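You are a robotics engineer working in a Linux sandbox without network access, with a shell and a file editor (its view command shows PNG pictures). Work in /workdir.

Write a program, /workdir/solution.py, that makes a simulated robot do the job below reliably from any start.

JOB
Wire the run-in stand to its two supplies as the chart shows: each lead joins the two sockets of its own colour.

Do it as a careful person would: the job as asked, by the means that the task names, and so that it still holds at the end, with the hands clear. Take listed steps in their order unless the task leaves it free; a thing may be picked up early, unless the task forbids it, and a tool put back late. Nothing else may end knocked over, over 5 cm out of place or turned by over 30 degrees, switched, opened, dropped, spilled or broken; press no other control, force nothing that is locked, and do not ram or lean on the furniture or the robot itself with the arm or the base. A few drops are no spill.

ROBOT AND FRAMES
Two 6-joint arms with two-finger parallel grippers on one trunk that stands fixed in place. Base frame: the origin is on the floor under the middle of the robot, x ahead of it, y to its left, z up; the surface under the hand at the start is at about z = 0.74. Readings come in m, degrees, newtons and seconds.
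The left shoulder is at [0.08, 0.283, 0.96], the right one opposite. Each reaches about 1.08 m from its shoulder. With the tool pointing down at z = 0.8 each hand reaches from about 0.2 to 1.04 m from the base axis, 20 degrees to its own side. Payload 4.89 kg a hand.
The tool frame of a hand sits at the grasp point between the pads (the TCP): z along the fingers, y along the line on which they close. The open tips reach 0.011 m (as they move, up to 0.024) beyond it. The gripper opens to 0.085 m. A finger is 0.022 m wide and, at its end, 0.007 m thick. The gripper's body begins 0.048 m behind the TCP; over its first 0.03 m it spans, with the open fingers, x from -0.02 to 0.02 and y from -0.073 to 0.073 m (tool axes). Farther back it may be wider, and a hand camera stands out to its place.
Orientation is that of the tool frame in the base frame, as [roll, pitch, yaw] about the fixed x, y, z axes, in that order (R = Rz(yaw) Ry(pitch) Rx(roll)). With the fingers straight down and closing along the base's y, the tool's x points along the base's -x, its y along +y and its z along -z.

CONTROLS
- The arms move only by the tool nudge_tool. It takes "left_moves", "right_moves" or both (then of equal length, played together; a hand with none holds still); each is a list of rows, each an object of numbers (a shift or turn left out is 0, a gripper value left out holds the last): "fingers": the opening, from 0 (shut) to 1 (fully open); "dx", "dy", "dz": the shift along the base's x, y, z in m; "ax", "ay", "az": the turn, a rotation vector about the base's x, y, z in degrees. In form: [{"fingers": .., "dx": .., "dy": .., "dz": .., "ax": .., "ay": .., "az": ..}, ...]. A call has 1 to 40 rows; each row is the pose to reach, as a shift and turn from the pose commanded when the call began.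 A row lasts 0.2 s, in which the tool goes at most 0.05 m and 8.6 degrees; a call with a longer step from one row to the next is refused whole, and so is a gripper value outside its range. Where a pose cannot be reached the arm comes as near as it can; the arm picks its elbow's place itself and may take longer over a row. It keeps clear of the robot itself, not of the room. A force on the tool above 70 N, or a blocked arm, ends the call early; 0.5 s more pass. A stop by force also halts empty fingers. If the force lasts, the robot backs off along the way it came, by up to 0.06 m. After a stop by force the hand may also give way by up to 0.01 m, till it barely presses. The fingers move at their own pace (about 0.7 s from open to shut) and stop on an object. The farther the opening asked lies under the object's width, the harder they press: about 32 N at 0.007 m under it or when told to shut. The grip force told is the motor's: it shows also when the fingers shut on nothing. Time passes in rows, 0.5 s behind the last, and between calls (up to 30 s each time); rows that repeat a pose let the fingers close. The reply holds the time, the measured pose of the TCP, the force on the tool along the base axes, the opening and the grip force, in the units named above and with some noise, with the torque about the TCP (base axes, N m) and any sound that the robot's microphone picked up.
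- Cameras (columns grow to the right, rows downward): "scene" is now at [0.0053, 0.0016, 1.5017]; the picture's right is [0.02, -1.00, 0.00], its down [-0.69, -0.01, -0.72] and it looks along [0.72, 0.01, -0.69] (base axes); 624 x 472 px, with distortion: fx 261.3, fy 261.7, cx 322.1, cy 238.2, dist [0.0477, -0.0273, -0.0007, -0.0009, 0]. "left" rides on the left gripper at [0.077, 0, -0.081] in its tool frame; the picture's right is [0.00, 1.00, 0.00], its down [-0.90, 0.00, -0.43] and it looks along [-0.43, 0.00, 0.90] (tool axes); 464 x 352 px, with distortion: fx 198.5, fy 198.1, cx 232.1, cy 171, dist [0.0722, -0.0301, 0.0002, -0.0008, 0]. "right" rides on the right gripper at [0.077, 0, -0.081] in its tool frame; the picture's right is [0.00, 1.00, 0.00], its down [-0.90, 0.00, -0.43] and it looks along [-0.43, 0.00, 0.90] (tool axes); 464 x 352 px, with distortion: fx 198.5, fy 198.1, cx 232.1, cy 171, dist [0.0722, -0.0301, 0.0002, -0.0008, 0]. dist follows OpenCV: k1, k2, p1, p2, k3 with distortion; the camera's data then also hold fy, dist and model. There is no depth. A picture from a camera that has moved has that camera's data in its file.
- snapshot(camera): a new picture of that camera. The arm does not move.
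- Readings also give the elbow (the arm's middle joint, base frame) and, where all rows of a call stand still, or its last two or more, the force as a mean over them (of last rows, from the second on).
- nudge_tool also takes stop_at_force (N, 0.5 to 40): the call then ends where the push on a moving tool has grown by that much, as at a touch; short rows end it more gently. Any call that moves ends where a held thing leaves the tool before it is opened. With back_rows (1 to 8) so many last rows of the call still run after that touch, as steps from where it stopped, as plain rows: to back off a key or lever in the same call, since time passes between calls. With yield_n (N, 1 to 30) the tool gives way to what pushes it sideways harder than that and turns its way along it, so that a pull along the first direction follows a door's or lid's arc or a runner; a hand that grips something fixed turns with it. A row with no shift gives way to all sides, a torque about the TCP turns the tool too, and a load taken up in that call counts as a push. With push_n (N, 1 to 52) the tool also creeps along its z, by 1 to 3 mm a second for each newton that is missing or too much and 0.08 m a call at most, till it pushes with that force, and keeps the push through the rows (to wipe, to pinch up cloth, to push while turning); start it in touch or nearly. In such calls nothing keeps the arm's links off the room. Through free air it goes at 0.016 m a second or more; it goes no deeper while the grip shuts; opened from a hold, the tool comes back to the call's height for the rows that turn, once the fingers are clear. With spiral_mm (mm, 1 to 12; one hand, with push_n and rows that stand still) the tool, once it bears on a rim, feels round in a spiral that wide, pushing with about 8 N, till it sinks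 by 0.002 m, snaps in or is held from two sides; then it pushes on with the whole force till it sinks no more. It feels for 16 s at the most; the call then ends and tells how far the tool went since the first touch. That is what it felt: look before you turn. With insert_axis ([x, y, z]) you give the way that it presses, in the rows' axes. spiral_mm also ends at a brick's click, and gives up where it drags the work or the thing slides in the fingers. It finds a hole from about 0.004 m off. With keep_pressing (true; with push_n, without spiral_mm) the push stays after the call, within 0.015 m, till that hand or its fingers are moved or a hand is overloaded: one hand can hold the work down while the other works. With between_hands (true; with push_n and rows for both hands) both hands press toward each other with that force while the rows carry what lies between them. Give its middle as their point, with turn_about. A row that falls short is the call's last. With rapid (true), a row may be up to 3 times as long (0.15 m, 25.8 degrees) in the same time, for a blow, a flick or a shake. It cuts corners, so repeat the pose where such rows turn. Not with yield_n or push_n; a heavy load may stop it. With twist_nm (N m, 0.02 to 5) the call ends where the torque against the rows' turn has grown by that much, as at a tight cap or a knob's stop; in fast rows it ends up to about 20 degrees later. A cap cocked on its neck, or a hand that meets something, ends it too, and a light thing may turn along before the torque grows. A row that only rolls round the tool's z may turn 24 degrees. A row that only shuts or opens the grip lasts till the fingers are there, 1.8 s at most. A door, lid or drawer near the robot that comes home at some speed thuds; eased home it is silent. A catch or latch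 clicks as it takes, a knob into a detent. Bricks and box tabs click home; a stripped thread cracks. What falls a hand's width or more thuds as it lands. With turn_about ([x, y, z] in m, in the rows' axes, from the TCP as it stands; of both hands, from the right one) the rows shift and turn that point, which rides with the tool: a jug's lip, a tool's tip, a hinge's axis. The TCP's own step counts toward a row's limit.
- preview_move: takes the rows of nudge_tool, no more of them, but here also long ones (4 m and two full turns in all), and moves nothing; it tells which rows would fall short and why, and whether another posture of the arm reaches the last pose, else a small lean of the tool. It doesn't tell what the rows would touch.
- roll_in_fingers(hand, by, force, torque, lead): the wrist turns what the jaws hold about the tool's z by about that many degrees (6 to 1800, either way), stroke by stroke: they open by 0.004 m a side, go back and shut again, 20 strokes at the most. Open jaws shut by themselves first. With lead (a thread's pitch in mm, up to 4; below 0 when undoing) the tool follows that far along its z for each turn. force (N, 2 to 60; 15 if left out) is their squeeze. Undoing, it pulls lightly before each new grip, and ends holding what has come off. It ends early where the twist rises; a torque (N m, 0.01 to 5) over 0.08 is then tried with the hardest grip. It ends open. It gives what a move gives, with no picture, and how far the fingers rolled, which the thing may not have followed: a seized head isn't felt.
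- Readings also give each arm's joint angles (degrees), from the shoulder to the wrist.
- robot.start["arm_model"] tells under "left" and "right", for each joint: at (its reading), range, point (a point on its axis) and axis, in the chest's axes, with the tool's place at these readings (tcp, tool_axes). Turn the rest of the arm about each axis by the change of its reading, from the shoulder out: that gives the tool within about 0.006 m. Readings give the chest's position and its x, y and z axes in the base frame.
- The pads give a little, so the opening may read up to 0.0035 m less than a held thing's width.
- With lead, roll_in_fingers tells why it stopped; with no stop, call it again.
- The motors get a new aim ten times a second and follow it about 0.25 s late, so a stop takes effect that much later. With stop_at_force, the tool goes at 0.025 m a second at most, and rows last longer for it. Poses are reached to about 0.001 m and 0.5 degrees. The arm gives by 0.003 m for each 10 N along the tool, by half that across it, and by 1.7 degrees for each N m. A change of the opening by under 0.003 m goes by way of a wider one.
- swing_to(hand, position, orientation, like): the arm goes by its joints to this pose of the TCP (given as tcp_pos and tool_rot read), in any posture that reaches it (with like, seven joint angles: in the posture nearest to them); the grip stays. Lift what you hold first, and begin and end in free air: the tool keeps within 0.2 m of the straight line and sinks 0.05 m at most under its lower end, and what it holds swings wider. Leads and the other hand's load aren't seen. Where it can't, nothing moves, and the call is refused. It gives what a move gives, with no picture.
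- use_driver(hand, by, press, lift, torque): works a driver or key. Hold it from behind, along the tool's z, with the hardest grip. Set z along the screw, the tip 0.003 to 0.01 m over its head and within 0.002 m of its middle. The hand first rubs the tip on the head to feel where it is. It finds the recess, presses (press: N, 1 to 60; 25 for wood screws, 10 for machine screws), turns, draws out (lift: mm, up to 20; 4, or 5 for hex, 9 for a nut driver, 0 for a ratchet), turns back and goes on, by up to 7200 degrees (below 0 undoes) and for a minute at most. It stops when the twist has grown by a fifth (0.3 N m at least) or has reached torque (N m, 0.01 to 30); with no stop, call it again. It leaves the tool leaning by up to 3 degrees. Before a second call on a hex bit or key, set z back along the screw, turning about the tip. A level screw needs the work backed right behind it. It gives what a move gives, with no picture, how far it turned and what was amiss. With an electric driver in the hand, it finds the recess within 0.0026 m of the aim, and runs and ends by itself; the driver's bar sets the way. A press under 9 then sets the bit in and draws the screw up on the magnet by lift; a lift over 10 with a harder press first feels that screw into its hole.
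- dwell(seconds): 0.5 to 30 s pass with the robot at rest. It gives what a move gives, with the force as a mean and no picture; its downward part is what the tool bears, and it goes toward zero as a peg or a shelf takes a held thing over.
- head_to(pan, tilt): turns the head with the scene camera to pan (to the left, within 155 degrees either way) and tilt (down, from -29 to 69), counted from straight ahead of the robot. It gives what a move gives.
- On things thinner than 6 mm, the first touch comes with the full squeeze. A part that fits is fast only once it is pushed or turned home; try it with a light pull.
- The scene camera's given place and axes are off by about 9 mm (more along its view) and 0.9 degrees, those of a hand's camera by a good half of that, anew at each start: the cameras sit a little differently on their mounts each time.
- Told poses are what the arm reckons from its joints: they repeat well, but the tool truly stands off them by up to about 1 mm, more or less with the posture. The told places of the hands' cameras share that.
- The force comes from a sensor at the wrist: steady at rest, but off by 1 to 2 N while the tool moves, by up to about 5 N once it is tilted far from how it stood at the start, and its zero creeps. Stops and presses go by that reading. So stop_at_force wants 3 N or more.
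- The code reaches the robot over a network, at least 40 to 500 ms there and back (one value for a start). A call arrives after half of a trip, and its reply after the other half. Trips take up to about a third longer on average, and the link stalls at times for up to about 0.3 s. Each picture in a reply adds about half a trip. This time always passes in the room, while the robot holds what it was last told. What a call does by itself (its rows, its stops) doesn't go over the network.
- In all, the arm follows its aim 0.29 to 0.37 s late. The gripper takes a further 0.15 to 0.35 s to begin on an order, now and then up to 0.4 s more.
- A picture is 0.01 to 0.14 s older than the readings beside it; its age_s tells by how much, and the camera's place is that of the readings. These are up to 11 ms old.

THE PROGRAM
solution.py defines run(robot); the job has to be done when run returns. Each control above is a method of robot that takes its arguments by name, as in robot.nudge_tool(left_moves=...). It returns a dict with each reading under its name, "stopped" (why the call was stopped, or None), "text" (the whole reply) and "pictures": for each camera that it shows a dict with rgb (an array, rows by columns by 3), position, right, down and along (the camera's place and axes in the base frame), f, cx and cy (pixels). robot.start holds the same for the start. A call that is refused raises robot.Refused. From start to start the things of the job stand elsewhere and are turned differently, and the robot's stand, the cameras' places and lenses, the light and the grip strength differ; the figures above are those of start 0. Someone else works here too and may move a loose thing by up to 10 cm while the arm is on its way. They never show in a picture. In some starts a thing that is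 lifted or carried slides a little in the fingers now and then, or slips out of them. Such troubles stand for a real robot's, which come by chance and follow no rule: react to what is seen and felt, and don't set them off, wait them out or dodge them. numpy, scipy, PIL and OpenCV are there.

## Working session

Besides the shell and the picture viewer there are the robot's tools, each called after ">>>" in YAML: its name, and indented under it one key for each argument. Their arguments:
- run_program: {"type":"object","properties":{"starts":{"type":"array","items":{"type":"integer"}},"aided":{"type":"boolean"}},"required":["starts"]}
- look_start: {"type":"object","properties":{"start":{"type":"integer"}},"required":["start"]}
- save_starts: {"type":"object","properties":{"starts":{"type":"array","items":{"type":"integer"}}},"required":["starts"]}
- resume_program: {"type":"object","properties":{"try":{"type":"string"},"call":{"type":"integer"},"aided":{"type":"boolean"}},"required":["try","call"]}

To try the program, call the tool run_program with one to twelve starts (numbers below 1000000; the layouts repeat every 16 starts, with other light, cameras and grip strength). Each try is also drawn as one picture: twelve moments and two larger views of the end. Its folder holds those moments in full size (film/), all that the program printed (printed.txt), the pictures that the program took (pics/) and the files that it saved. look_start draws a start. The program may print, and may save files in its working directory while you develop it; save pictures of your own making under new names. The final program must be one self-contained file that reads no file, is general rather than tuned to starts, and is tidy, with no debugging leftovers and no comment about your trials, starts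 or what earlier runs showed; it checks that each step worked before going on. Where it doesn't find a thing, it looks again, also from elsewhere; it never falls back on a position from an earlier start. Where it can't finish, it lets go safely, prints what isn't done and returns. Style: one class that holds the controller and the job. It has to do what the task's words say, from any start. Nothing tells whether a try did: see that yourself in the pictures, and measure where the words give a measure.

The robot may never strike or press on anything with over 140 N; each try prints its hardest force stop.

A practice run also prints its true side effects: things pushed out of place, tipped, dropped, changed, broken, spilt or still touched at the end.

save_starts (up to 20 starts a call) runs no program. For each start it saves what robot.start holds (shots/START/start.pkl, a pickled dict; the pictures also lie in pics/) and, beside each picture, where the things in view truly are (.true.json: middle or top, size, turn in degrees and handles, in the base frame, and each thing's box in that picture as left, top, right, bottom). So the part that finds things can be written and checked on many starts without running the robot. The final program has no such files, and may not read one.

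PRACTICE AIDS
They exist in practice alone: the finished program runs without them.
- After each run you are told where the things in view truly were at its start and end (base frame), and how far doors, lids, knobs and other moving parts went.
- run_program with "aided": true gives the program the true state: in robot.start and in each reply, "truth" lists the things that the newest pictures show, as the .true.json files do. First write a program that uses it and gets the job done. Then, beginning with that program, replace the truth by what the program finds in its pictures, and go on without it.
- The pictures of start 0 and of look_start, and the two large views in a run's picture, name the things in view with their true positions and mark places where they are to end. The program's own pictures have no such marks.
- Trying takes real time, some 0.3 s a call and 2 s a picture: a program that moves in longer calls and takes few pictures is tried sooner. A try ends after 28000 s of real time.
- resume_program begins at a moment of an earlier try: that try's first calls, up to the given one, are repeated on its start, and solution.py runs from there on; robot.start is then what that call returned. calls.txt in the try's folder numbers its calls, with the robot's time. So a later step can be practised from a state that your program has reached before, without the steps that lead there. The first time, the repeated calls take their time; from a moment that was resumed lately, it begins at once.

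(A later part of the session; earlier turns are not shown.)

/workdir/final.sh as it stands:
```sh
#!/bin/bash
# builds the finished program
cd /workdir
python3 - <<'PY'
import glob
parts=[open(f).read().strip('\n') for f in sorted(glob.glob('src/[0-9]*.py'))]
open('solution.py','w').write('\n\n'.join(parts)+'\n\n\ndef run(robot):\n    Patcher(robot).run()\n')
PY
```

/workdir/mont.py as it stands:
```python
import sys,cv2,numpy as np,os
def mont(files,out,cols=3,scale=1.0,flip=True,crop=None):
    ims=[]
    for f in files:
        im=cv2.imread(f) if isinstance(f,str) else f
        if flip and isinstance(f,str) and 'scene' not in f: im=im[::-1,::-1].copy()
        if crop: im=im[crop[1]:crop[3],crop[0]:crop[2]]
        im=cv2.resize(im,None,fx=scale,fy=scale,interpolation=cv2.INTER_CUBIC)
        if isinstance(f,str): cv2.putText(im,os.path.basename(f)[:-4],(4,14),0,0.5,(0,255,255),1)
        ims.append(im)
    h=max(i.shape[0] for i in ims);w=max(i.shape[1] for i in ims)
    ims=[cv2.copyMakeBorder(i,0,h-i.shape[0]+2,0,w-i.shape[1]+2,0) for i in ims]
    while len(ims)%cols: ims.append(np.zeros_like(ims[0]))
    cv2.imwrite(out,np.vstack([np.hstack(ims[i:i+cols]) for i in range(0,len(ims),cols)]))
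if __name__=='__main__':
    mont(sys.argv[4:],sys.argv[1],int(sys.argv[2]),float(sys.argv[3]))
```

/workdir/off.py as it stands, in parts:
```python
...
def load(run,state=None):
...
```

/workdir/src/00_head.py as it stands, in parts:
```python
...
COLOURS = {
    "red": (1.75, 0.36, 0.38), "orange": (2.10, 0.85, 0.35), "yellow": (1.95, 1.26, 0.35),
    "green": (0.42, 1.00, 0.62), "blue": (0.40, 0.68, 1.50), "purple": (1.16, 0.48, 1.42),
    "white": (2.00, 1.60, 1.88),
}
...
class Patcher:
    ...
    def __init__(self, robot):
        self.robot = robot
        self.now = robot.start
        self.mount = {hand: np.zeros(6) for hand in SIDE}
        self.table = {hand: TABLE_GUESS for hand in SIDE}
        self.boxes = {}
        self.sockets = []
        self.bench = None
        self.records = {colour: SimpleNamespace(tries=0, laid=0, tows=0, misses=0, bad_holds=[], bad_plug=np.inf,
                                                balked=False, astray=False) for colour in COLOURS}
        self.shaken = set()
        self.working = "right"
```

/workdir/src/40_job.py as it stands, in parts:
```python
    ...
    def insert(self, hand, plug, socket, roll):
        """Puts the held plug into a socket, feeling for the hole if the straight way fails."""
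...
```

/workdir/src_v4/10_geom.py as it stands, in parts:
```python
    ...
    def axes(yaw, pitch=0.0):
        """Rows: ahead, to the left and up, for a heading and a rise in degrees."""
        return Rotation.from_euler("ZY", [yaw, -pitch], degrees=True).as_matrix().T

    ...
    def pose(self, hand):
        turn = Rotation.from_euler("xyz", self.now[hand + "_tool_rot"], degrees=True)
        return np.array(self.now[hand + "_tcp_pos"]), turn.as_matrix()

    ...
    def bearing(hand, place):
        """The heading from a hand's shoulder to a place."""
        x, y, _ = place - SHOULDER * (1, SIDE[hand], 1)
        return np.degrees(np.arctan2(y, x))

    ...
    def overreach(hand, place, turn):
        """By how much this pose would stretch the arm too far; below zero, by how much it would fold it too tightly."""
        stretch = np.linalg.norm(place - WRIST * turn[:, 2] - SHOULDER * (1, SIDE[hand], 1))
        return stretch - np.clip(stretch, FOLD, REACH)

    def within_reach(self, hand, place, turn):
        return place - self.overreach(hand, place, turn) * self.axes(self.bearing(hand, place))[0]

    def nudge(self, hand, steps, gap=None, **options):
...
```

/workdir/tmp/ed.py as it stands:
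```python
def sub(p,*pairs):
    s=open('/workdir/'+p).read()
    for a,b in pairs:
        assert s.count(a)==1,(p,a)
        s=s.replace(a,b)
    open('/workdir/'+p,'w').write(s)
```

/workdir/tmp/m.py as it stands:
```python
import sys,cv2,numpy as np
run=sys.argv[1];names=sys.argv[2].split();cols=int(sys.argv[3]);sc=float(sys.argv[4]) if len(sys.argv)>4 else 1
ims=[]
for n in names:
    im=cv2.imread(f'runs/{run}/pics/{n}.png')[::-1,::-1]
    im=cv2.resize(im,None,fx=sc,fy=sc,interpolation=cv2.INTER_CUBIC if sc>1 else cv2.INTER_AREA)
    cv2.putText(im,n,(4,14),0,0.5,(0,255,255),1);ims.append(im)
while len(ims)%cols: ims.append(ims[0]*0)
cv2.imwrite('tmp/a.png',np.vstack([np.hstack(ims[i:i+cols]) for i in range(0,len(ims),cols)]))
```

```bash
cd /workdir/tmp; python3 - <<'E'
from ed import sub
sub('src/10_geom.py',
("""        return place - self.overreach(hand, place, turn) * self.axes(self.bearing(hand, place))[0]
""","""        \"\"\"The nearest place at the same height where the arm can take this pose.\"\"\"
        for _ in range(4):
            place = place - self.overreach(hand, place, turn) * self.axes(self.bearing(hand, place))[0]
        return place
"""))
sub('src/00_head.py',
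("""        self.records = {colour: SimpleNamespace(tries=0, laid=0, tows=0, misses=0, bad_holds=[], bad_plug=np.inf,
                                                balked=False""","""        self.records = {colour: SimpleNamespace(tries=0, laid=0, tows=0, misses=0, bad_holds=[],
                                                bad_plug=np.full(3, np.inf), balked=False"""))
E
cd ..; ./mk.sh; python3 mock.py 016_start3020 260 2>&1 | tail -3; ./final.sh; cp solution.py tmp/final_b.py; awk 'length>120' solution.py; python3 -m pyflakes solution.py 2>&1 | head; grep -nE 'open\(|pickle|truth|start [0-9]|debug|TODO' solution.py; wc -l solution.py; sed -n 1,120p src/20_sockets.py
```

```text
real 36 cpu 38 sim 259 wired 5
mock ended
                                                bad_plug=np.full(3, np.inf), balked=False, astray=False) for colour in COLOURS}
python3.13: No module named pyflakes
1295 solution.py
    # ---------------------------------------------------------------- sockets

    def circles(self, yaw, radii, count):
        """Offsets of points on circles in an upright face with this heading."""
        angles = np.arange(count) * 2 * np.pi / count
        rim = np.outer(np.cos(angles), self.axes(yaw)[1]) + np.outer(np.sin(angles), UP)
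        return np.multiply.outer(radii, rim)

    def find_rings(self, view):
        """Evenly coloured discs of a ring's size with a dark hole in the middle."""
        value = view.rgb.max(2)
        dent = np.max([ndimage.gaussian_filter(value, 2 * size) - ndimage.gaussian_filter(value, size)
                       for size in (0.8, 1.5, 3)], 0)
        holes = np.argwhere((dent == ndimage.maximum_filter(dent, 5)) & (dent > 4))[:, ::-1].astype(float)
        places = self.unproject(view, holes, self.table[view.hand] + SOCKET_HEIGHT)
        places = places[(np.linalg.norm(places - view.eye, axis=1) < 0.7) & (places[:, 0] > view.eye[0])]
        headings = (-25, 0, 25)
        scores = []
        for yaw in headings:
            seen = self.sample(view, view.rgb, places[:, None, None] + self.circles(yaw, [0, 0.008, 0.011, 0.019], 24))
            colour = np.median(seen[:, 1:3], (1, 2))
            off = np.linalg.norm(seen - colour[:, None, None], axis=-1)
            contrast = np.minimum(np.percentile(off[:, 3], 15, 1), 2 * (colour.max(1) - seen[:, 0, 0].max(1)))
            scores.append(contrast / (np.percentile(off[:, 1:3], 90, (1, 2)) + 4))
        rings = []
        for i in np.argsort(-np.max(scores, 0)):
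            if np.max(scores, 0)[i] > 1.5 and all(np.linalg.norm(places[i] - r.place) > 0.02 for r in rings):
                ring = self.centre_ring(view, places[i], headings[np.argmax(scores, 0)[i]])
                if ring:
                    rings.append(ring)
        return rings

    def centre_ring(self, view, place, yaw):
        """Fits a ring's outline; None unless it is all there and of the right size."""
        radii = np.linspace(0.010, 0.0205, 36)
        angles = np.arange(48) * 2 * np.pi / 48
        waves = np.stack([np.ones(48)] + [f(k * angles) for k in (1, 2) for f in (np.cos, np.sin)], 1)
        for _ in range(3):
            seen = self.sample(view, view.rgb, place + self.circles(yaw, radii, 48))
            inner, outer = seen[:4].mean(0), seen[-4:].mean(0)
            share = ((seen - outer) * (inner - outer)).sum(-1) / (((inner - outer) ** 2).sum(-1) + 1e-6)
            edge = radii[0] + np.clip(share, -0.2, 1.2).mean(0) * np.ptp(radii)
            fit = np.linalg.lstsq(waves, edge, rcond=None)[0]
            place = place + fit[1] * self.axes(yaw)[1] + fit[2] * UP
        if np.std(edge - waves @ fit) > 0.0004 or not 0.0135 < fit[0] < 0.018:
            return None
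        pixel, rgb = self.project(view, place), np.median(inner, 0)
        return SimpleNamespace(view=view, pixel=pixel, rgb=rgb, tint=rgb / rgb.sum(),
                               place=self.unproject(view, pixel, self.table[view.hand] + SOCKET_HEIGHT))

    @staticmethod
    def ring_rows(hand, rings):
        """Sorts sightings into sockets, and these into the hand's supply and the stand, left to right."""
        groups = []
        for ring in sorted(rings, key=lambda r: np.linalg.norm(r.place - r.view.eye)):
            near = [g for g in groups if abs(g[0].place[1] - ring.place[1]) < 0.018
                    and abs(g[0].place[0] - ring.place[0]) < 0.03]
            if near:
                near[0].append(ring)
            else:
                groups.append([ring])
        rows, last = [], None
        for group in sorted(groups, key=lambda g: -g[0].place[1]):
            place = np.median([r.place for r in group], 0)
            if last is None or np.linalg.norm(place - last) > 0.053:
                rows.append([])
            rows[-1].append(group)
            last = place
        rows = [row for row in rows if len(row) > 1][::SIDE[hand]]
        for supply, stand in zip(rows, rows[1:]):
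            if (len(supply), len(stand)) == (SUPPLY_SOCKETS[hand], STAND_SOCKETS):
                return supply, stand
        return None

    @staticmethod
    def add_sightings(groups, rings):
        """Adds each ring to the sightings of the socket that is like it in place and tint."""
        for ring in rings:
            unlike = [np.linalg.norm(ring.place - first.place) / 0.04 + np.linalg.norm(ring.tint - first.tint) / 0.12
                      for first, *_ in groups]
            if min(unlike) < 1.8:
                groups[np.argmin(unlike)].append(ring)

    def row_places(self, row, count):
        """The sockets of a row given as middle, heading and spacing, left to right."""
        return row[:3] - np.outer((np.arange(count) - (count - 1) / 2) * row[4], self.axes(row[3])[1])

    def adjust(self, hand, rows):
        """Solves for the camera's mount and both rows at once; gives the rows and the typical miss in pixels."""
        guess = [self.mount[hand]]
        for row in rows:
            places = np.array([group[0].place for group in row])
            span = places[0] - places[-1]
            guess.append(np.r_[places.mean(0), np.degrees(np.arctan2(-span[0], span[1])),
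                               np.linalg.norm(span) / (len(row) - 1)])
        views = list({id(r.view): r.view for row in rows for group in row for r in group}.values())

        def misses(x):
            for view in views:
                self.mounted(view, x[:6])
            out = [self.project(ring.view, place) - ring.pixel
                   for row, params in zip(rows, x[6:].reshape(2, 5))
                   for group, place in zip(row, self.row_places(params, len(row))) for ring in group]
            return np.r_[np.ravel(out), x[:3] * 20, x[3:6] * 10]

        fit = least_squares(misses, np.concatenate(guess), x_scale="jac", loss="soft_l1", f_scale=0.3)
        return fit.x[:6], fit.x[6:].reshape(2, 5), np.median(np.abs(fit.fun))

    def survey(self, hand, closer):
        """Finds the sockets of the stand and of this hand's supply, and calibrates the hand's camera on them."""
        self.take_over(hand)
        rings = []
        for x, y in ((0.55, 0.12), (0.62, 0.22), (0.62, 0.02), (0.45, 0.12), (0.7, 0.3), (0.7, -0.05)):
            spot = np.array([x, y * SIDE[hand], self.table[hand] + 0.19 - closer])
            self.travel(hand, (spot, self.attitude(0, 42)), gap=0.085)
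            rings += self.find_rings(self.look(hand))
            rows = self.ring_rows(hand, rings)
            if rows:
                break
        else:
```

```bash
cd /workdir/tmp; python3 - <<'E'
from ed import sub
sub('src/00_head.py',
("""        self.records = {colour: SimpleNamespace(tries=0, laid=0, tows=0, misses=0, bad_holds=[],
                                                bad_plug=np.full(3, np.inf), balked=False, astray=False) for colour in COLOURS}
""","""        self.records = {colour: SimpleNamespace(tries=0, laid=0, tows=0, misses=0, balked=False, astray=False,
                                                bad_holds=[], bad_plug=np.full(3, np.inf)) for colour in COLOURS}
"""))
E
cd ..; ./mk.sh; python3 mock.py 016_start3020 200 2>&1 | tail -2; ./final.sh; cp solution.py tmp/final_b.py; awk 'length>120' solution.py; python3 -c "import solution; print(solution.run)"; tail -18 solution.py
```

```text
real 25 cpu 26 sim 199 wired 4
mock ended
<function run at 0x7fbb3d594c20>
            elif outcome == "done":
                unchecked = (unchecked - {hands[-1]}) | (self.shaken & set(hands))
                if not unchecked:
                    return

    def run(self):
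        """Finds the sockets, wires the leads, puts the hands aside and reports."""
        hands = [hand for hand in SIDE if any(self.survey(hand, closer) for closer in (0, 0.02, -0.02))]
        if hands:
            self.bench = SimpleNamespace(place=self.boxes["stand"].place, yaw=self.boxes["stand"].yaw)
            self.wire_all(hands)
        self.take_over(None)
        undone = [colour for colour in COLOURS if len(self.sockets_of(colour, wired=True)) < 2]
        print("Not wired: " + ", ".join(undone) if undone else "All leads are wired.")


def run(robot):
    Patcher(robot).run()
```

>>> run_program:
  starts: [6000,6005,6006,6007,6008,6009,6010,6011,6012,6013,6014,6015]

```text
start 6000: the program ran to its end; ended at 918 s after 421 calls; force stops 0; side effects: none; picture: runs/020_start6000/film.png
truly, at the start (base frame, m): green lead middle [0.703, 0.345, 0.742]; green plug middle [0.825, 0.367, 0.746], turned -91.0 degrees; green plug middle [0.824, 0.319, 0.746], turned -91.0 degrees; red lead middle [0.713, 0.197, 0.743]; red plug middle [0.817, 0.269, 0.746], turned -67.0 degrees; red plug middle [0.833, 0.223, 0.746], turned -71.0 degrees; yellow lead middle [0.696, 0.126, 0.743]; yellow plug middle [0.812, 0.163, 0.746], turned -79.0 degrees; yellow plug middle [0.821, 0.117, 0.746], turned -87.0 degrees; blue lead middle [0.675, -0.039, 0.742]; blue plug middle [0.773, 0.037, 0.746], turned -64.0 degrees; blue plug middle [0.795, -0.006, 0.746], turned -64.0 degrees; purple lead middle [0.646, -0.12, 0.742]; purple plug middle [0.753, -0.057, 0.746], turned -71.0 degrees; purple plug middle [0.769, -0.102, 0.746], turned -71.0 degrees; white lead middle [0.67, -0.197, 0.742]
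truly, at the end (base frame, m): green lead middle [0.805, 0.118, 0.763]; green plug middle [0.892, 0.0, 0.782], turned -90.0 degrees; green plug middle [0.893, 0.234, 0.782], turned -90.0 degrees; red lead middle [0.792, 0.198, 0.763]; red plug middle [0.892, 0.126, 0.782], turned -90.0 degrees; red plug middle [0.893, 0.275, 0.782], turned -90.0 degrees; yellow lead middle [0.792, 0.202, 0.769]; yellow plug middle [0.892, 0.084, 0.782], turned -90.0 degrees; yellow plug middle [0.893, 0.315, 0.782], turned -90.0 degrees; blue lead middle [0.777, 0.117, 0.76]; blue plug middle [0.893, 0.195, 0.782], turned -90.0 degrees; blue plug middle [0.892, 0.042, 0.782], turned -90.0 degrees; purple lead middle [0.784, -0.204, 0.763]; purple plug middle [0.892, -0.126, 0.782], turned -90.0 degrees; white lead middle [0.792, -0.142, 0.764]; white plug middle [0.879, -0.244, 0.782], turned -90.0 degrees
All leads are wired.

start 6005: the program ran to its end; ended at 910 s after 405 calls; force stops 0; side effects: none; picture: runs/020_start6005/film.png
truly, at the start (base frame, m): green lead middle [0.685, 0.194, 0.742]; green plug middle [0.808, 0.213, 0.746], turned -92.0 degrees; green plug middle [0.806, 0.165, 0.746], turned -92.0 degrees; red lead middle [0.62, 0.055, 0.742]; red plug middle [0.733, 0.107, 0.746], turned -76.0 degrees; red plug middle [0.744, 0.06, 0.746], turned -76.0 degrees; yellow lead middle [0.733, 0.003, 0.742]; yellow plug middle [0.856, 0.025, 0.746], turned -91.0 degrees; yellow plug middle [0.855, -0.023, 0.746], turned -91.0 degrees; blue lead middle [0.666, -0.068, 0.742]; blue plug middle [0.788, -0.045, 0.746], turned -91.0 degrees; blue plug middle [0.787, -0.093, 0.746], turned -91.0 degrees; purple lead middle [0.648,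 -0.174, 0.744]; purple plug middle [0.772, -0.155, 0.746], turned -90.0 degrees; purple plug middle [0.768, -0.205, 0.746], turned -95.0 degrees; white lead middle [0.658, -0.243, 0.742]
truly, at the end (base frame, m): green lead middle [0.798, 0.009, 0.761]; green plug middle [0.892, -0.1, 0.782], turned -90.0 degrees; green plug middle [0.878, 0.129, 0.782], turned -85.0 degrees; red lead middle [0.77, 0.079, 0.759]; red plug middle [0.875, 0.169, 0.782], turned -85.0 degrees; red plug middle [0.892, 0.026, 0.782], turned -90.0 degrees; yellow lead middle [0.78, 0.089, 0.766]; yellow plug middle [0.891, -0.016, 0.781], turned -90.0 degrees; yellow plug middle [0.871, 0.208, 0.782], turned -85.0 degrees; blue lead middle [0.786, 0.025, 0.768]; blue plug middle [0.892, -0.058, 0.782], turned -90.0 degrees; blue plug middle [0.881, 0.089, 0.782], turned -86.0 degrees; purple lead middle [0.781, -0.288, 0.76]; purple plug middle [0.874, -0.375, 0.782], turned -104.0 degrees; purple plug middle [0.892, -0.226, 0.782], turned -90.0 degrees; white lead middle [0.791, -0.237, 0.765]
All leads are wired.

start 6006: the program ran to its end; ended at 1060 s after 521 calls; force stops 0; side effects: none; picture: runs/020_start6006/film.png
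truly, at the start (base frame, m): green lead middle [0.694, 0.322, 0.742]; green plug middle [0.818, 0.333, 0.746], turned -96.0 degrees; green plug middle [0.813, 0.285, 0.746], turned -96.0 degrees; red lead middle [0.649, 0.144, 0.744]; red plug middle [0.775, 0.15, 0.746], turned -98.0 degrees; red plug middle [0.764, 0.102, 0.746], turned -105.0 degrees; yellow lead middle [0.594, 0.093, 0.744]; yellow plug middle [0.713, 0.063, 0.746], turned -113.0 degrees; yellow plug middle [0.695, 0.018, 0.746], turned -118.0 degrees; blue lead middle [0.683, -0.06, 0.744]; blue plug middle [0.79, -0.012, 0.746], turned -65.0 degrees; blue plug middle [0.811, -0.055, 0.746], turned -65.0 degrees; purple lead middle [0.607, -0.106, 0.742]; purple plug middle [0.731, -0.1, 0.746], turned -98.0 degrees; purple plug middle [0.724, -0.147, 0.746], turned -98.0 degrees; white lead middle [0.602, -0.233, 0.742]
truly, at the end (base frame, m): green lead middle [0.76, 0.07, 0.765]; green plug middle [0.842, -0.05, 0.782], turned -90.0 degrees; green plug middle [0.851, 0.188, 0.782], turned -86.0 degrees; red lead middle [0.744, 0.152, 0.761]; red plug middle [0.842, 0.076, 0.782], turned -90.0 degrees; red plug middle [0.849, 0.228, 0.782], turned -87.0 degrees; yellow lead middle [0.762, 0.153, 0.765]; yellow plug middle [0.842, 0.034, 0.782], turned -90.0 degrees; yellow plug middle [0.847, 0.268, 0.782], turned -87.0 degrees; blue lead middle [0.749, 0.078, 0.761]; blue plug middle [0.841, -0.008, 0.783], turned -90.0 degrees; blue plug middle [0.854, 0.148, 0.782], turned -87.0 degrees; purple lead middle [0.714, -0.226, 0.765]; purple plug middle [0.79, -0.316, 0.782], turned -101.0 degrees; purple plug middle [0.842, -0.176, 0.782], turned -90.0 degrees; white lead middle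 [0.724, -0.171, 0.763]
All leads are wired.

start 6007: the program ran to its end; ended at 796 s after 403 calls; force stops 0; side effects: none; picture: runs/020_start6007/film.png
truly, at the start (base frame, m): green lead middle [0.649, 0.39, 0.742]; green plug middle [0.773, 0.403, 0.746], turned -95.0 degrees; green plug middle [0.769, 0.355, 0.746], turned -95.0 degrees; red lead middle [0.607, 0.263, 0.743]; red plug middle [0.732, 0.28, 0.746], turned -92.0 degrees; red plug middle [0.725, 0.239, 0.746], turned -96.0 degrees; yellow lead middle [0.628, 0.22, 0.743]; yellow plug middle [0.747, 0.18, 0.746], turned -115.0 degrees; yellow plug middle [0.72, 0.14, 0.746], turned -125.0 degrees; blue lead middle [0.604, -0.004, 0.742]; blue plug middle [0.71, 0.062, 0.746], turned -69.0 degrees; blue plug middle [0.724, 0.017, 0.746], turned -72.0 degrees; purple lead middle [0.581, -0.05, 0.744]; purple plug middle [0.7, -0.022, 0.746], turned -82.0 degrees; purple plug middle [0.707, -0.071, 0.746], turned -91.0 degrees; white lead middle [0.586, -0.113, 0.742]
truly, at the end (base frame, m): green lead middle [0.756, 0.167, 0.762]; green plug middle [0.842, 0.05, 0.782], turned -90.0 degrees; green plug middle [0.843, 0.285, 0.782], turned -90.0 degrees; red lead middle [0.739, 0.249, 0.765]; red plug middle [0.842, 0.176, 0.782], turned -90.0 degrees; red plug middle [0.843, 0.325, 0.782], turned -90.0 degrees; yellow lead middle [0.749, 0.256, 0.772]; yellow plug middle [0.842, 0.134, 0.782], turned -90.0 degrees; yellow plug middle [0.843, 0.365, 0.782], turned -90.0 degrees; blue lead middle [0.74, 0.169, 0.763]; blue plug middle [0.842, 0.092, 0.782], turned -90.0 degrees; blue plug middle [0.843, 0.245, 0.782], turned -90.0 degrees; purple lead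 middle [0.721, -0.139, 0.764]; purple plug middle [0.806, -0.221, 0.782], turned -92.0 degrees; purple plug middle [0.842, -0.076, 0.782], turned -90.0 degrees; white lead middle [0.729, -0.081, 0.764]
All leads are wired.

start 6008: the program ran to its end; ended at 1034 s after 447 calls; force stops 0; side effects: none; picture: runs/020_start6008/film.png
truly, at the start (base frame, m): green lead middle [0.471, 0.31, 0.743]; green plug middle [0.598, 0.315, 0.746], turned -98.0 degrees; green plug middle [0.585, 0.272, 0.746], turned -100.0 degrees; red lead middle [0.589, 0.277, 0.742]; red plug middle [0.714, 0.276, 0.746], turned -102.0 degrees; red plug middle [0.703, 0.229, 0.746], turned -101.0 degrees; yellow lead middle [0.556, 0.117, 0.742]; yellow plug middle [0.668, 0.17, 0.746], turned -76.0 degrees; yellow plug middle [0.68, 0.124, 0.746], turned -76.0 degrees; blue lead middle [0.572, 0.018, 0.742]; blue plug middle [0.694, 0.043, 0.746], turned -89.0 degrees; blue plug middle [0.695, -0.005, 0.746], turned -89.0 degrees; purple lead middle [0.563, -0.07, 0.742]; purple plug middle [0.687, -0.065, 0.746], turned -99.0 degrees; purple plug middle [0.68, -0.113, 0.746], turned -99.0 degrees; white lead middle [0.521, -0.248, 0.742]
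truly, at the end (base frame, m): green lead middle [0.646, 0.128, 0.767]; green plug middle [0.742, 0.0, 0.782], turned -90.0 degrees; green plug middle [0.749, 0.244, 0.782], turned -93.0 degrees; red lead middle [0.645, 0.212, 0.763]; red plug middle [0.742, 0.126, 0.782], turned -90.0 degrees; red plug middle [0.751, 0.284, 0.782], turned -94.0 degrees; yellow lead middle [0.645, 0.21, 0.758]; yellow plug middle [0.754, 0.324, 0.782], turned -93.0 degrees; yellow plug middle [0.742, 0.084, 0.782], turned -90.0 degrees; blue lead middle [0.648, 0.125, 0.762]; blue plug middle [0.742, 0.042, 0.782], turned -90.0 degrees; blue plug middle [0.746, 0.205, 0.782], turned -94.0 degrees; purple lead middle [0.634, -0.193, 0.763]; purple plug middle [0.733, -0.269, 0.782], turned -99.0 degrees; purple plug middle [0.742, -0.126, 0.782], turned -90.0 degrees; white lead middle [0.627, -0.129, 0.764]
A step was broken off: row 1 steps farther than a row can; nothing moved
All leads are wired.

start 6009: the program ran to its end; ended at 813 s after 382 calls; force stops 0; side effects: none; picture: runs/020_start6009/film.png
truly, at the start (base frame, m): green lead middle [0.608, 0.362, 0.743]; green plug middle [0.728, 0.391, 0.746], turned -87.0 degrees; green plug middle [0.731, 0.343, 0.746], turned -88.0 degrees; red lead middle [0.703, 0.344, 0.742]; red plug middle [0.821, 0.384, 0.746], turned -82.0 degrees; red plug middle [0.827, 0.336, 0.746], turned -82.0 degrees; yellow lead middle [0.688, 0.172, 0.743]; yellow plug middle [0.802, 0.222, 0.746], turned -77.0 degrees; yellow plug middle [0.811, 0.175, 0.746], turned -77.0 degrees; blue lead middle [0.695, 0.111, 0.743]; blue plug middle [0.816, 0.138, 0.746], turned -88.0 degrees; purple lead middle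 [0.717, -0.044, 0.742]; purple plug middle [0.823, 0.021, 0.746], turned -70.0 degrees; purple plug middle [0.84, -0.024, 0.746], turned -70.0 degrees; white lead middle [0.662, -0.124, 0.744]; white plug middle [0.776, -0.064, 0.746], turned -69.0 degrees
truly, at the end (base frame, m): green lead middle [0.797, 0.215, 0.771]; green plug middle [0.892, 0.1, 0.782], turned -90.0 degrees; green plug middle [0.885, 0.336, 0.782], turned -84.0 degrees; red lead middle [0.773, 0.29, 0.758]; red plug middle [0.881, 0.376, 0.782], turned -84.0 degrees; red plug middle [0.892, 0.226, 0.782], turned -90.0 degrees; yellow lead middle [0.784, 0.3, 0.768]; yellow plug middle [0.892, 0.184, 0.781], turned -90.0 degrees; yellow plug middle [0.877, 0.415, 0.782], turned -84.0 degrees; blue lead middle [0.787, 0.207, 0.762]; blue plug middle [0.892, 0.142, 0.782], turned -90.0 degrees; blue plug middle [0.89, 0.296, 0.782], turned -84.0 degrees; purple lead middle [0.769, -0.081, 0.764]; purple plug middle [0.855, -0.165, 0.782], turned -97.0 degrees; purple plug middle [0.892, -0.026, 0.782], turned -90.0 degrees; white lead middle [0.764, -0.021, 0.76]
All leads are wired.

start 6010: the program ran to its end; ended at 792 s after 401 calls; force stops 0; side effects: none; picture: runs/020_start6010/film.png
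truly, at the start (base frame, m): green lead middle [0.619, 0.352, 0.743]; green plug middle [0.738, 0.389, 0.746], turned -85.0 degrees; green plug middle [0.742, 0.341, 0.746], turned -86.0 degrees; red lead middle [0.617, 0.281, 0.744]; red plug middle [0.741, 0.268, 0.746], turned -104.0 degrees; red plug middle [0.726, 0.222, 0.746], turned -109.0 degrees; yellow lead middle [0.63, 0.119, 0.742]; yellow plug middle [0.747, 0.161, 0.746], turned -81.0 degrees; yellow plug middle [0.754, 0.113, 0.746], turned -81.0 degrees; blue lead middle [0.547, 0.005, 0.744]; blue plug middle [0.652, 0.071, 0.746], turned -69.0 degrees; blue plug middle [0.669, 0.027, 0.746], turned -70.0 degrees; purple lead middle [0.619, 0.011, 0.746]; purple plug middle [0.738, -0.018, 0.746], turned -116.0 degrees; purple plug middle [0.717, -0.062, 0.746], turned -116.0 degrees; white lead middle [0.566, -0.092, 0.744]
truly, at the end (base frame, m): green lead middle [0.7, 0.168, 0.765]; green plug middle [0.792, 0.05, 0.782], turned -90.0 degrees; green plug middle [0.776, 0.291, 0.782], turned -92.0 degrees; red lead middle [0.672, 0.243, 0.759]; red plug middle [0.778, 0.331, 0.782], turned -93.0 degrees; red plug middle [0.792, 0.176, 0.782], turned -90.0 degrees; yellow lead middle [0.69, 0.258, 0.767]; yellow plug middle [0.792, 0.134, 0.782], turned -90.0 degrees; yellow plug middle [0.78, 0.371, 0.782], turned -93.0 degrees; blue lead middle [0.668, 0.168, 0.764]; blue plug middle [0.774, 0.251, 0.782], turned -93.0 degrees; blue plug middle [0.792, 0.092, 0.782], turned -90.0 degrees; purple lead middle [0.695, -0.158, 0.764]; purple plug middle [0.79, -0.236, 0.782], turned -85.0 degrees; purple plug middle [0.792, -0.076, 0.782], turned -90.0 degrees; white lead middle [0.696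, -0.095, 0.767]
All leads are wired.

start 6011: the program ran to its end; ended at 824 s after 405 calls; force stops 0; side effects: none; picture: runs/020_start6011/film.png
truly, at the start (base frame, m): green lead middle [0.674, 0.159, 0.742]; green plug middle [0.787, 0.212, 0.746], turned -76.0 degrees; green plug middle [0.799, 0.165, 0.746], turned -76.0 degrees; red lead middle [0.665, 0.067, 0.742]; red plug middle [0.786, 0.097, 0.746], turned -87.0 degrees; red plug middle [0.788, 0.049, 0.746], turned -88.0 degrees; yellow lead middle [0.593, 0.035, 0.745]; yellow plug middle [0.72, 0.039, 0.746], turned 91.0 degrees; yellow plug middle [0.7, 0.003, 0.746], turned 67.0 degrees; blue lead middle [0.622, -0.069, 0.742]; blue plug middle [0.746, -0.073, 0.746], turned -99.0 degrees; blue plug middle [0.735, -0.121, 0.746], turned -106.0 degrees; purple lead middle [0.619, -0.224, 0.743]; purple plug middle [0.737, -0.186, 0.746], turned -83.0 degrees; purple plug middle [0.743, -0.234, 0.746], turned -83.0 degrees; white lead middle [0.691, -0.245, 0.742]
truly, at the end (base frame, m): green lead middle [0.757, 0.017, 0.762]; green plug middle [0.842, -0.1, 0.782], turned -90.0 degrees; green plug middle [0.842, 0.134, 0.782], turned -89.0 degrees; red lead middle [0.738, 0.1, 0.763]; red plug middle [0.842, 0.026, 0.782], turned -91.0 degrees; red plug middle [0.842, 0.174, 0.782], turned -90.0 degrees; yellow lead middle [0.757, 0.099, 0.764]; yellow plug middle [0.842, 0.214, 0.782], turned 91.0 degrees; yellow plug middle [0.842, -0.016, 0.782], turned 90.0 degrees; blue lead middle [0.74, 0.017, 0.762]; blue plug middle [0.842, -0.058, 0.782], turned -90.0 degrees; blue plug middle [0.842, 0.094, 0.782], turned -90.0 degrees; purple lead middle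 [0.744, -0.306, 0.761]; purple plug middle [0.848, -0.383, 0.782], turned -90.0 degrees; purple plug middle [0.842, -0.226, 0.782], turned -90.0 degrees; white lead middle [0.754, -0.241, 0.769]
All leads are wired.

start 6012: the program ran to its end; ended at 733 s after 357 calls; force stops 0; side effects: none; picture: runs/020_start6012/film.png
truly, at the start (base frame, m): green lead middle [0.662, 0.271, 0.742]; green plug middle [0.771, 0.331, 0.746], turned -72.0 degrees; green plug middle [0.786, 0.286, 0.746], turned -72.0 degrees; red lead middle [0.591, 0.148, 0.742]; red plug middle [0.701, 0.206, 0.746], turned -73.0 degrees; red plug middle [0.715, 0.16, 0.746], turned -73.0 degrees; yellow lead middle [0.62, 0.068, 0.742]; yellow plug middle [0.738, 0.108, 0.746], turned -83.0 degrees; yellow plug middle [0.744, 0.06, 0.746], turned -83.0 degrees; blue lead middle [0.633, -0.052, 0.742]; blue plug middle [0.738, 0.014, 0.746], turned -69.0 degrees; blue plug middle [0.755, -0.031, 0.746], turned -69.0 degrees; purple lead middle [0.647, -0.162, 0.742]; purple plug middle [0.743, -0.082, 0.746], turned -61.0 degrees; purple plug middle [0.765, -0.124, 0.746], turned -64.0 degrees; white lead middle [0.617, -0.205, 0.744]
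truly, at the end (base frame, m): green lead middle [0.758, 0.117, 0.763]; green plug middle [0.842, 0.0, 0.782], turned -90.0 degrees; green plug middle [0.846, 0.237, 0.782], turned -82.0 degrees; red lead middle [0.727, 0.188, 0.761]; red plug middle [0.841, 0.276, 0.782], turned -82.0 degrees; red plug middle [0.842, 0.126, 0.782], turned -90.0 degrees; yellow lead middle [0.74, 0.201, 0.769]; yellow plug middle [0.842, 0.084, 0.782], turned -90.0 degrees; yellow plug middle [0.836, 0.316, 0.782], turned -83.0 degrees; blue lead middle [0.743, 0.119, 0.764]; blue plug middle [0.842, 0.042, 0.782], turned -90.0 degrees; blue plug middle [0.852, 0.197, 0.782], turned -83.0 degrees; purple lead middle [0.73, -0.192, 0.763]; purple plug middle [0.827, -0.273, 0.782], turned -110.0 degrees; purple plug middle [0.842, -0.126, 0.782], turned -90.0 degrees; white lead middle [0.73, -0.129, 0.761]
All leads are wired.

start 6013: the program ran to its end; ended at 1317 s after 571 calls; force stops 0; side effects: none; picture: runs/020_start6013/film.png
truly, at the start (base frame, m): green lead middle [0.59, 0.351, 0.744]; green plug middle [0.71, 0.383, 0.746], turned -89.0 degrees; green plug middle [0.715, 0.332, 0.746], turned -89.0 degrees; red lead middle [0.654, 0.319, 0.743]; red plug middle [0.766, 0.267, 0.746], turned -125.0 degrees; red plug middle [0.739, 0.227, 0.746], turned -123.0 degrees; yellow lead middle [0.622, 0.071, 0.745]; yellow plug middle [0.714, 0.154, 0.746], turned -60.0 degrees; yellow plug middle [0.74, 0.114, 0.746], turned -59.0 degrees; blue lead middle [0.682, 0.049, 0.744]; blue plug middle [0.806, 0.075, 0.746], turned -89.0 degrees; blue plug middle [0.801, 0.026, 0.746], turned -89.0 degrees; purple lead middle [0.638, 0.019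, 0.744]; purple plug middle [0.758, -0.01, 0.746], turned -112.0 degrees; purple plug middle [0.739, -0.054, 0.746], turned -113.0 degrees; white lead middle [0.622, -0.178, 0.744]
truly, at the end (base frame, m): green lead middle [0.756, 0.166, 0.764]; green plug middle [0.842, 0.05, 0.782], turned -90.0 degrees; green plug middle [0.844, 0.285, 0.782], turned -89.0 degrees; red lead middle [0.741, 0.248, 0.764]; red plug middle [0.844, 0.325, 0.782], turned 90.0 degrees; red plug middle [0.842, 0.176, 0.782], turned 90.0 degrees; yellow lead middle [0.738, 0.249, 0.765]; yellow plug middle [0.842, 0.134, 0.782], turned -90.0 degrees; yellow plug middle [0.843, 0.365, 0.782], turned -89.0 degrees; blue lead middle [0.743, 0.181, 0.768]; blue plug middle [0.844, 0.245, 0.782], turned 90.0 degrees; blue plug middle [0.842, 0.092, 0.782], turned 90.0 degrees; purple lead middle [0.751, -0.156, 0.772]; purple plug middle [0.842, -0.076, 0.782], turned 90.0 degrees; purple plug middle [0.844, -0.225, 0.782], turned -90.0 degrees; white lead middle [0.749, -0.094, 0.765]
All leads are wired.

start 6014: the program ran to its end; ended at 916 s after 429 calls; force stops 0; side effects: none; picture: runs/020_start6014/film.png
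truly, at the start (base frame, m): green lead middle [0.523, 0.199, 0.741]; green plug middle [0.647, 0.196, 0.746], turned -102.0 degrees; green plug middle [0.637, 0.149, 0.746], turned -102.0 degrees; red lead middle [0.656, 0.097, 0.743]; red plug middle [0.767, 0.16, 0.746], turned -67.0 degrees; red plug middle [0.775, 0.116, 0.746], turned -75.0 degrees; yellow lead middle [0.662, 0.038, 0.743]; yellow plug middle [0.784, 0.063, 0.746], turned -89.0 degrees; yellow plug middle [0.784, 0.014, 0.746], turned -92.0 degrees; blue lead middle [0.646, -0.055, 0.742]; blue plug middle [0.768, -0.03, 0.746], turned -89.0 degrees; blue plug middle [0.769, -0.078, 0.746], turned -89.0 degrees; purple lead middle [0.642, -0.192, 0.742]; purple plug middle [0.742, -0.119, 0.746], turned -65.0 degrees; purple plug middle [0.763, -0.163, 0.746], turned -65.0 degrees; white lead middle [0.606, -0.277, 0.742]
truly, at the end (base frame, m): green lead middle [0.733, 0.056, 0.761]; green plug middle [0.837, 0.179, 0.782], turned -73.0 degrees; green plug middle [0.842, -0.05, 0.782], turned -90.0 degrees; red lead middle [0.727, 0.134, 0.769]; red plug middle [0.842, 0.076, 0.782], turned -90.0 degrees; red plug middle [0.826, 0.217, 0.782], turned -73.0 degrees; yellow lead middle [0.734, 0.134, 0.77]; yellow plug middle [0.842, 0.034, 0.782], turned -90.0 degrees; yellow plug middle [0.814, 0.256, 0.782], turned -73.0 degrees; blue lead middle [0.744, 0.057, 0.762]; blue plug middle [0.842, -0.008, 0.782], turned -90.0 degrees; blue plug middle [0.849, 0.141, 0.782], turned -73.0 degrees; purple lead middle [0.744, -0.255, 0.762]; purple plug middle [0.842, -0.176, 0.782], turned -90.0 degrees; white lead middle [0.751, -0.191, 0.764]; white plug middle [0.853, -0.28, 0.782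], turned -92.0 degrees
All leads are wired.

start 6015: the program ran to its end; ended at 903 s after 427 calls; force stops 0; side effects: none; picture: runs/020_start6015/film.png
truly, at the start (base frame, m): green lead middle [0.63, 0.361, 0.742]; green plug middle [0.754, 0.352, 0.746], turned -105.0 degrees; green plug middle [0.741, 0.306, 0.746], turned -105.0 degrees; red lead middle [0.556, 0.266, 0.743]; red plug middle [0.671, 0.214, 0.746], turned -126.0 degrees; red plug middle [0.64, 0.175, 0.746], turned -123.0 degrees; yellow lead middle [0.604, 0.192, 0.743]; yellow plug middle [0.723, 0.162, 0.746], turned -120.0 degrees; yellow plug middle [0.705, 0.118, 0.746], turned -117.0 degrees; blue lead middle [0.644, 0.093, 0.742]; blue plug middle [0.754, 0.036, 0.746], turned -129.0 degrees; blue plug middle [0.725, -0.002, 0.746], turned -129.0 degrees; purple lead middle [0.617, -0.065, 0.742]; purple plug middle [0.741, -0.052, 0.746], turned -95.0 degrees; purple plug middle [0.736, -0.1, 0.746], turned -95.0 degrees; white lead middle [0.574, -0.206, 0.742]
truly, at the end (base frame, m): green lead middle [0.702, 0.116, 0.767]; green plug middle [0.792, 0.0, 0.782], turned -90.0 degrees; green plug middle [0.802, 0.231, 0.782], turned -85.0 degrees; red lead middle [0.694, 0.196, 0.764]; red plug middle [0.792, 0.126, 0.782], turned -90.0 degrees; red plug middle [0.798, 0.271, 0.782], turned -85.0 degrees; yellow lead middle [0.694, 0.199, 0.768]; yellow plug middle [0.792, 0.084, 0.782], turned -90.0 degrees; yellow plug middle [0.795, 0.311, 0.782], turned -85.0 degrees; blue lead middle [0.7, 0.123, 0.762]; blue plug middle [0.792, 0.042, 0.782], turned -90.0 degrees; blue plug middle [0.805, 0.191, 0.782], turned -85.0 degrees;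 purple lead middle [0.69, -0.2, 0.76]; purple plug middle [0.79, -0.278, 0.782], turned -96.0 degrees; purple plug middle [0.792, -0.126, 0.782], turned -90.0 degrees; white lead middle [0.688, -0.151, 0.767]
All leads are wired.
```

```bash
cd /workdir; cat > endsf.py <<'E'
import sys,glob,os,cv2,numpy as np
sys.path.insert(0,'tmp')
from mont import mont
ims=[]
for run in sorted(r for r in os.listdir('runs') if r.startswith(sys.argv[1])):
    for h in ('left','right'):
        f=sorted(glob.glob(f'runs/{run}/pics/*_{h}.png'))[-1]
        im=cv2.imread(f)[::-1,::-1][170:330,2:462].copy();cv2.putText(im,f"{run[9:]} {os.path.basename(f)[:-4]}",(4,14),0,0.5,(0,255,255),1);ims.append(im)
mont(ims,'tmp/a.png',4,1.0)
E
python3 endsf.py 020; grep -n -i refus runs/020_start6008/calls.txt; python3 - <<'E'
import re
L=[l.split() for l in open('/workdir/runs/020_start6008/calls.txt')]
t=0
for l in L:
    d=float(l[1])-t;t=float(l[1])
    if len(l)>4 or (l[3]=='nudge_tool' and (d>9 or d<0.6)): print(l,round(d,1))
E
```

```text
(no output)
```

View /workdir/tmp/a.png

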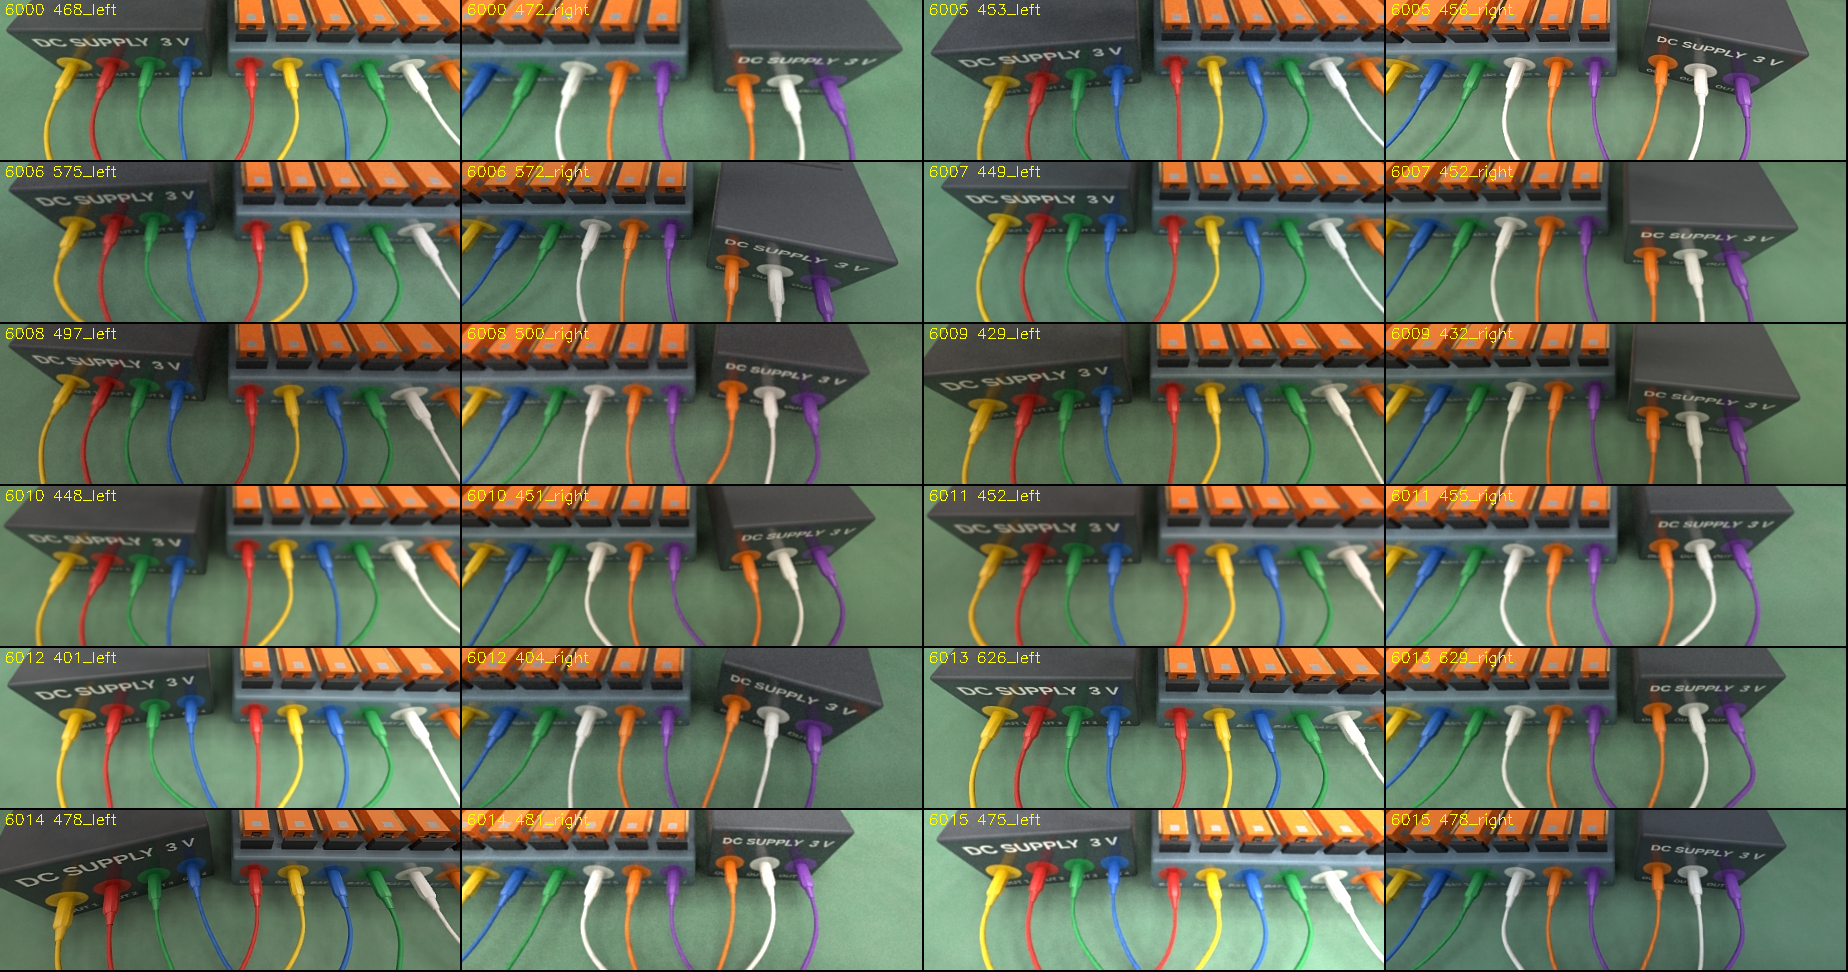

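```bash
cd /workdir; python3 - <<'E'
import glob,json,os
prev=0;line=[]
for f in sorted(glob.glob('runs/020_start6008/pics/*.json')):
    n=os.path.basename(f)[:-5];k=int(n[:3]);d=json.load(open(f))
    if k>40 and (k-prev>7 or d['position'][2]<0.915 and d['along'][2]<-0.9 and d['along'][2]>-0.91): print(n,k-prev,d['position'])
    prev=k
E
for r in 014_start2008 016_start3016; do [ -d runs/$r ] && grep -E "out of reach|fell short|itself" runs/$r/trace.txt | cut -c1-300; done; ls runs | awk -F'start' '$2%16==8'
```

```text
102_right 4 [0.5293, -0.3819, 0.9087]
118_right 16 [0.6577, -0.1499, 0.9912]
196_right 3 [0.4749, 0.0206, 0.9085]
210_right 14 [0.6572, -0.1501, 0.99]
311_left 2 [0.4809, 0.0964, 0.9073]
325_left 14 [0.656, 0.1499, 0.9891]
377_left 2 [0.3675, 0.25, 0.9071]
391_left 14 [0.6564, 0.1505, 0.9892]
443_left 3 [0.4863, 0.2188, 0.9069]
456_left 13 [0.6556, 0.1496, 0.9897]
008_start8
010_start8
013_start1000
014_start2008
017_start4008
020_start6008
```

```bash
cd /workdir; python3 tmp/m.py 020_start6008 "$(ls runs/020_start6008/pics | grep png | sed 's/.png//' | awk -F_ '($1+0>=118&&$1+0<=122)||($1+0>=210&&$1+0<=214)||($1+0>=325&&$1+0<=335)||($1+0>=391&&$1+0<=401)||($1+0>=456&&$1+0<=466)' | tr '\n' ' ')" 6 0.6; python3 - <<'E'
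L=[l.split() for l in open('/workdir/runs/020_start6008/calls.txt')]
t=0;run=[];out=[]
for l in L:
    d=float(l[1])-t;t=float(l[1])
    if l[3]=='snapshot':
        if len(run)>8: print(l[0],run)
        run=[]
    else: run.append(round(d,1))
E
```

```text
93 [2.5, 2.1, 1.7, 2.0, 2.9, 5.0, 5.4, 5.3, 2.3, 2.0, 2.0, 4.9]
173 [2.4, 2.1, 1.6, 1.9, 2.3, 5.0, 5.4, 5.4, 4.2, 2.0, 2.1, 4.5]
279 [2.4, 2.0, 1.7, 1.9, 2.4, 5.1, 5.4, 5.3, 5.0, 2.0, 2.0, 4.6]
341 [2.3, 2.1, 1.6, 2.0, 1.9, 5.1, 5.4, 5.4, 1.9, 2.1, 2.0, 4.8]
403 [2.4, 2.1, 1.6, 2.3, 2.6, 5.0, 5.4, 5.5, 2.2, 1.9, 2.1, 4.6]
```

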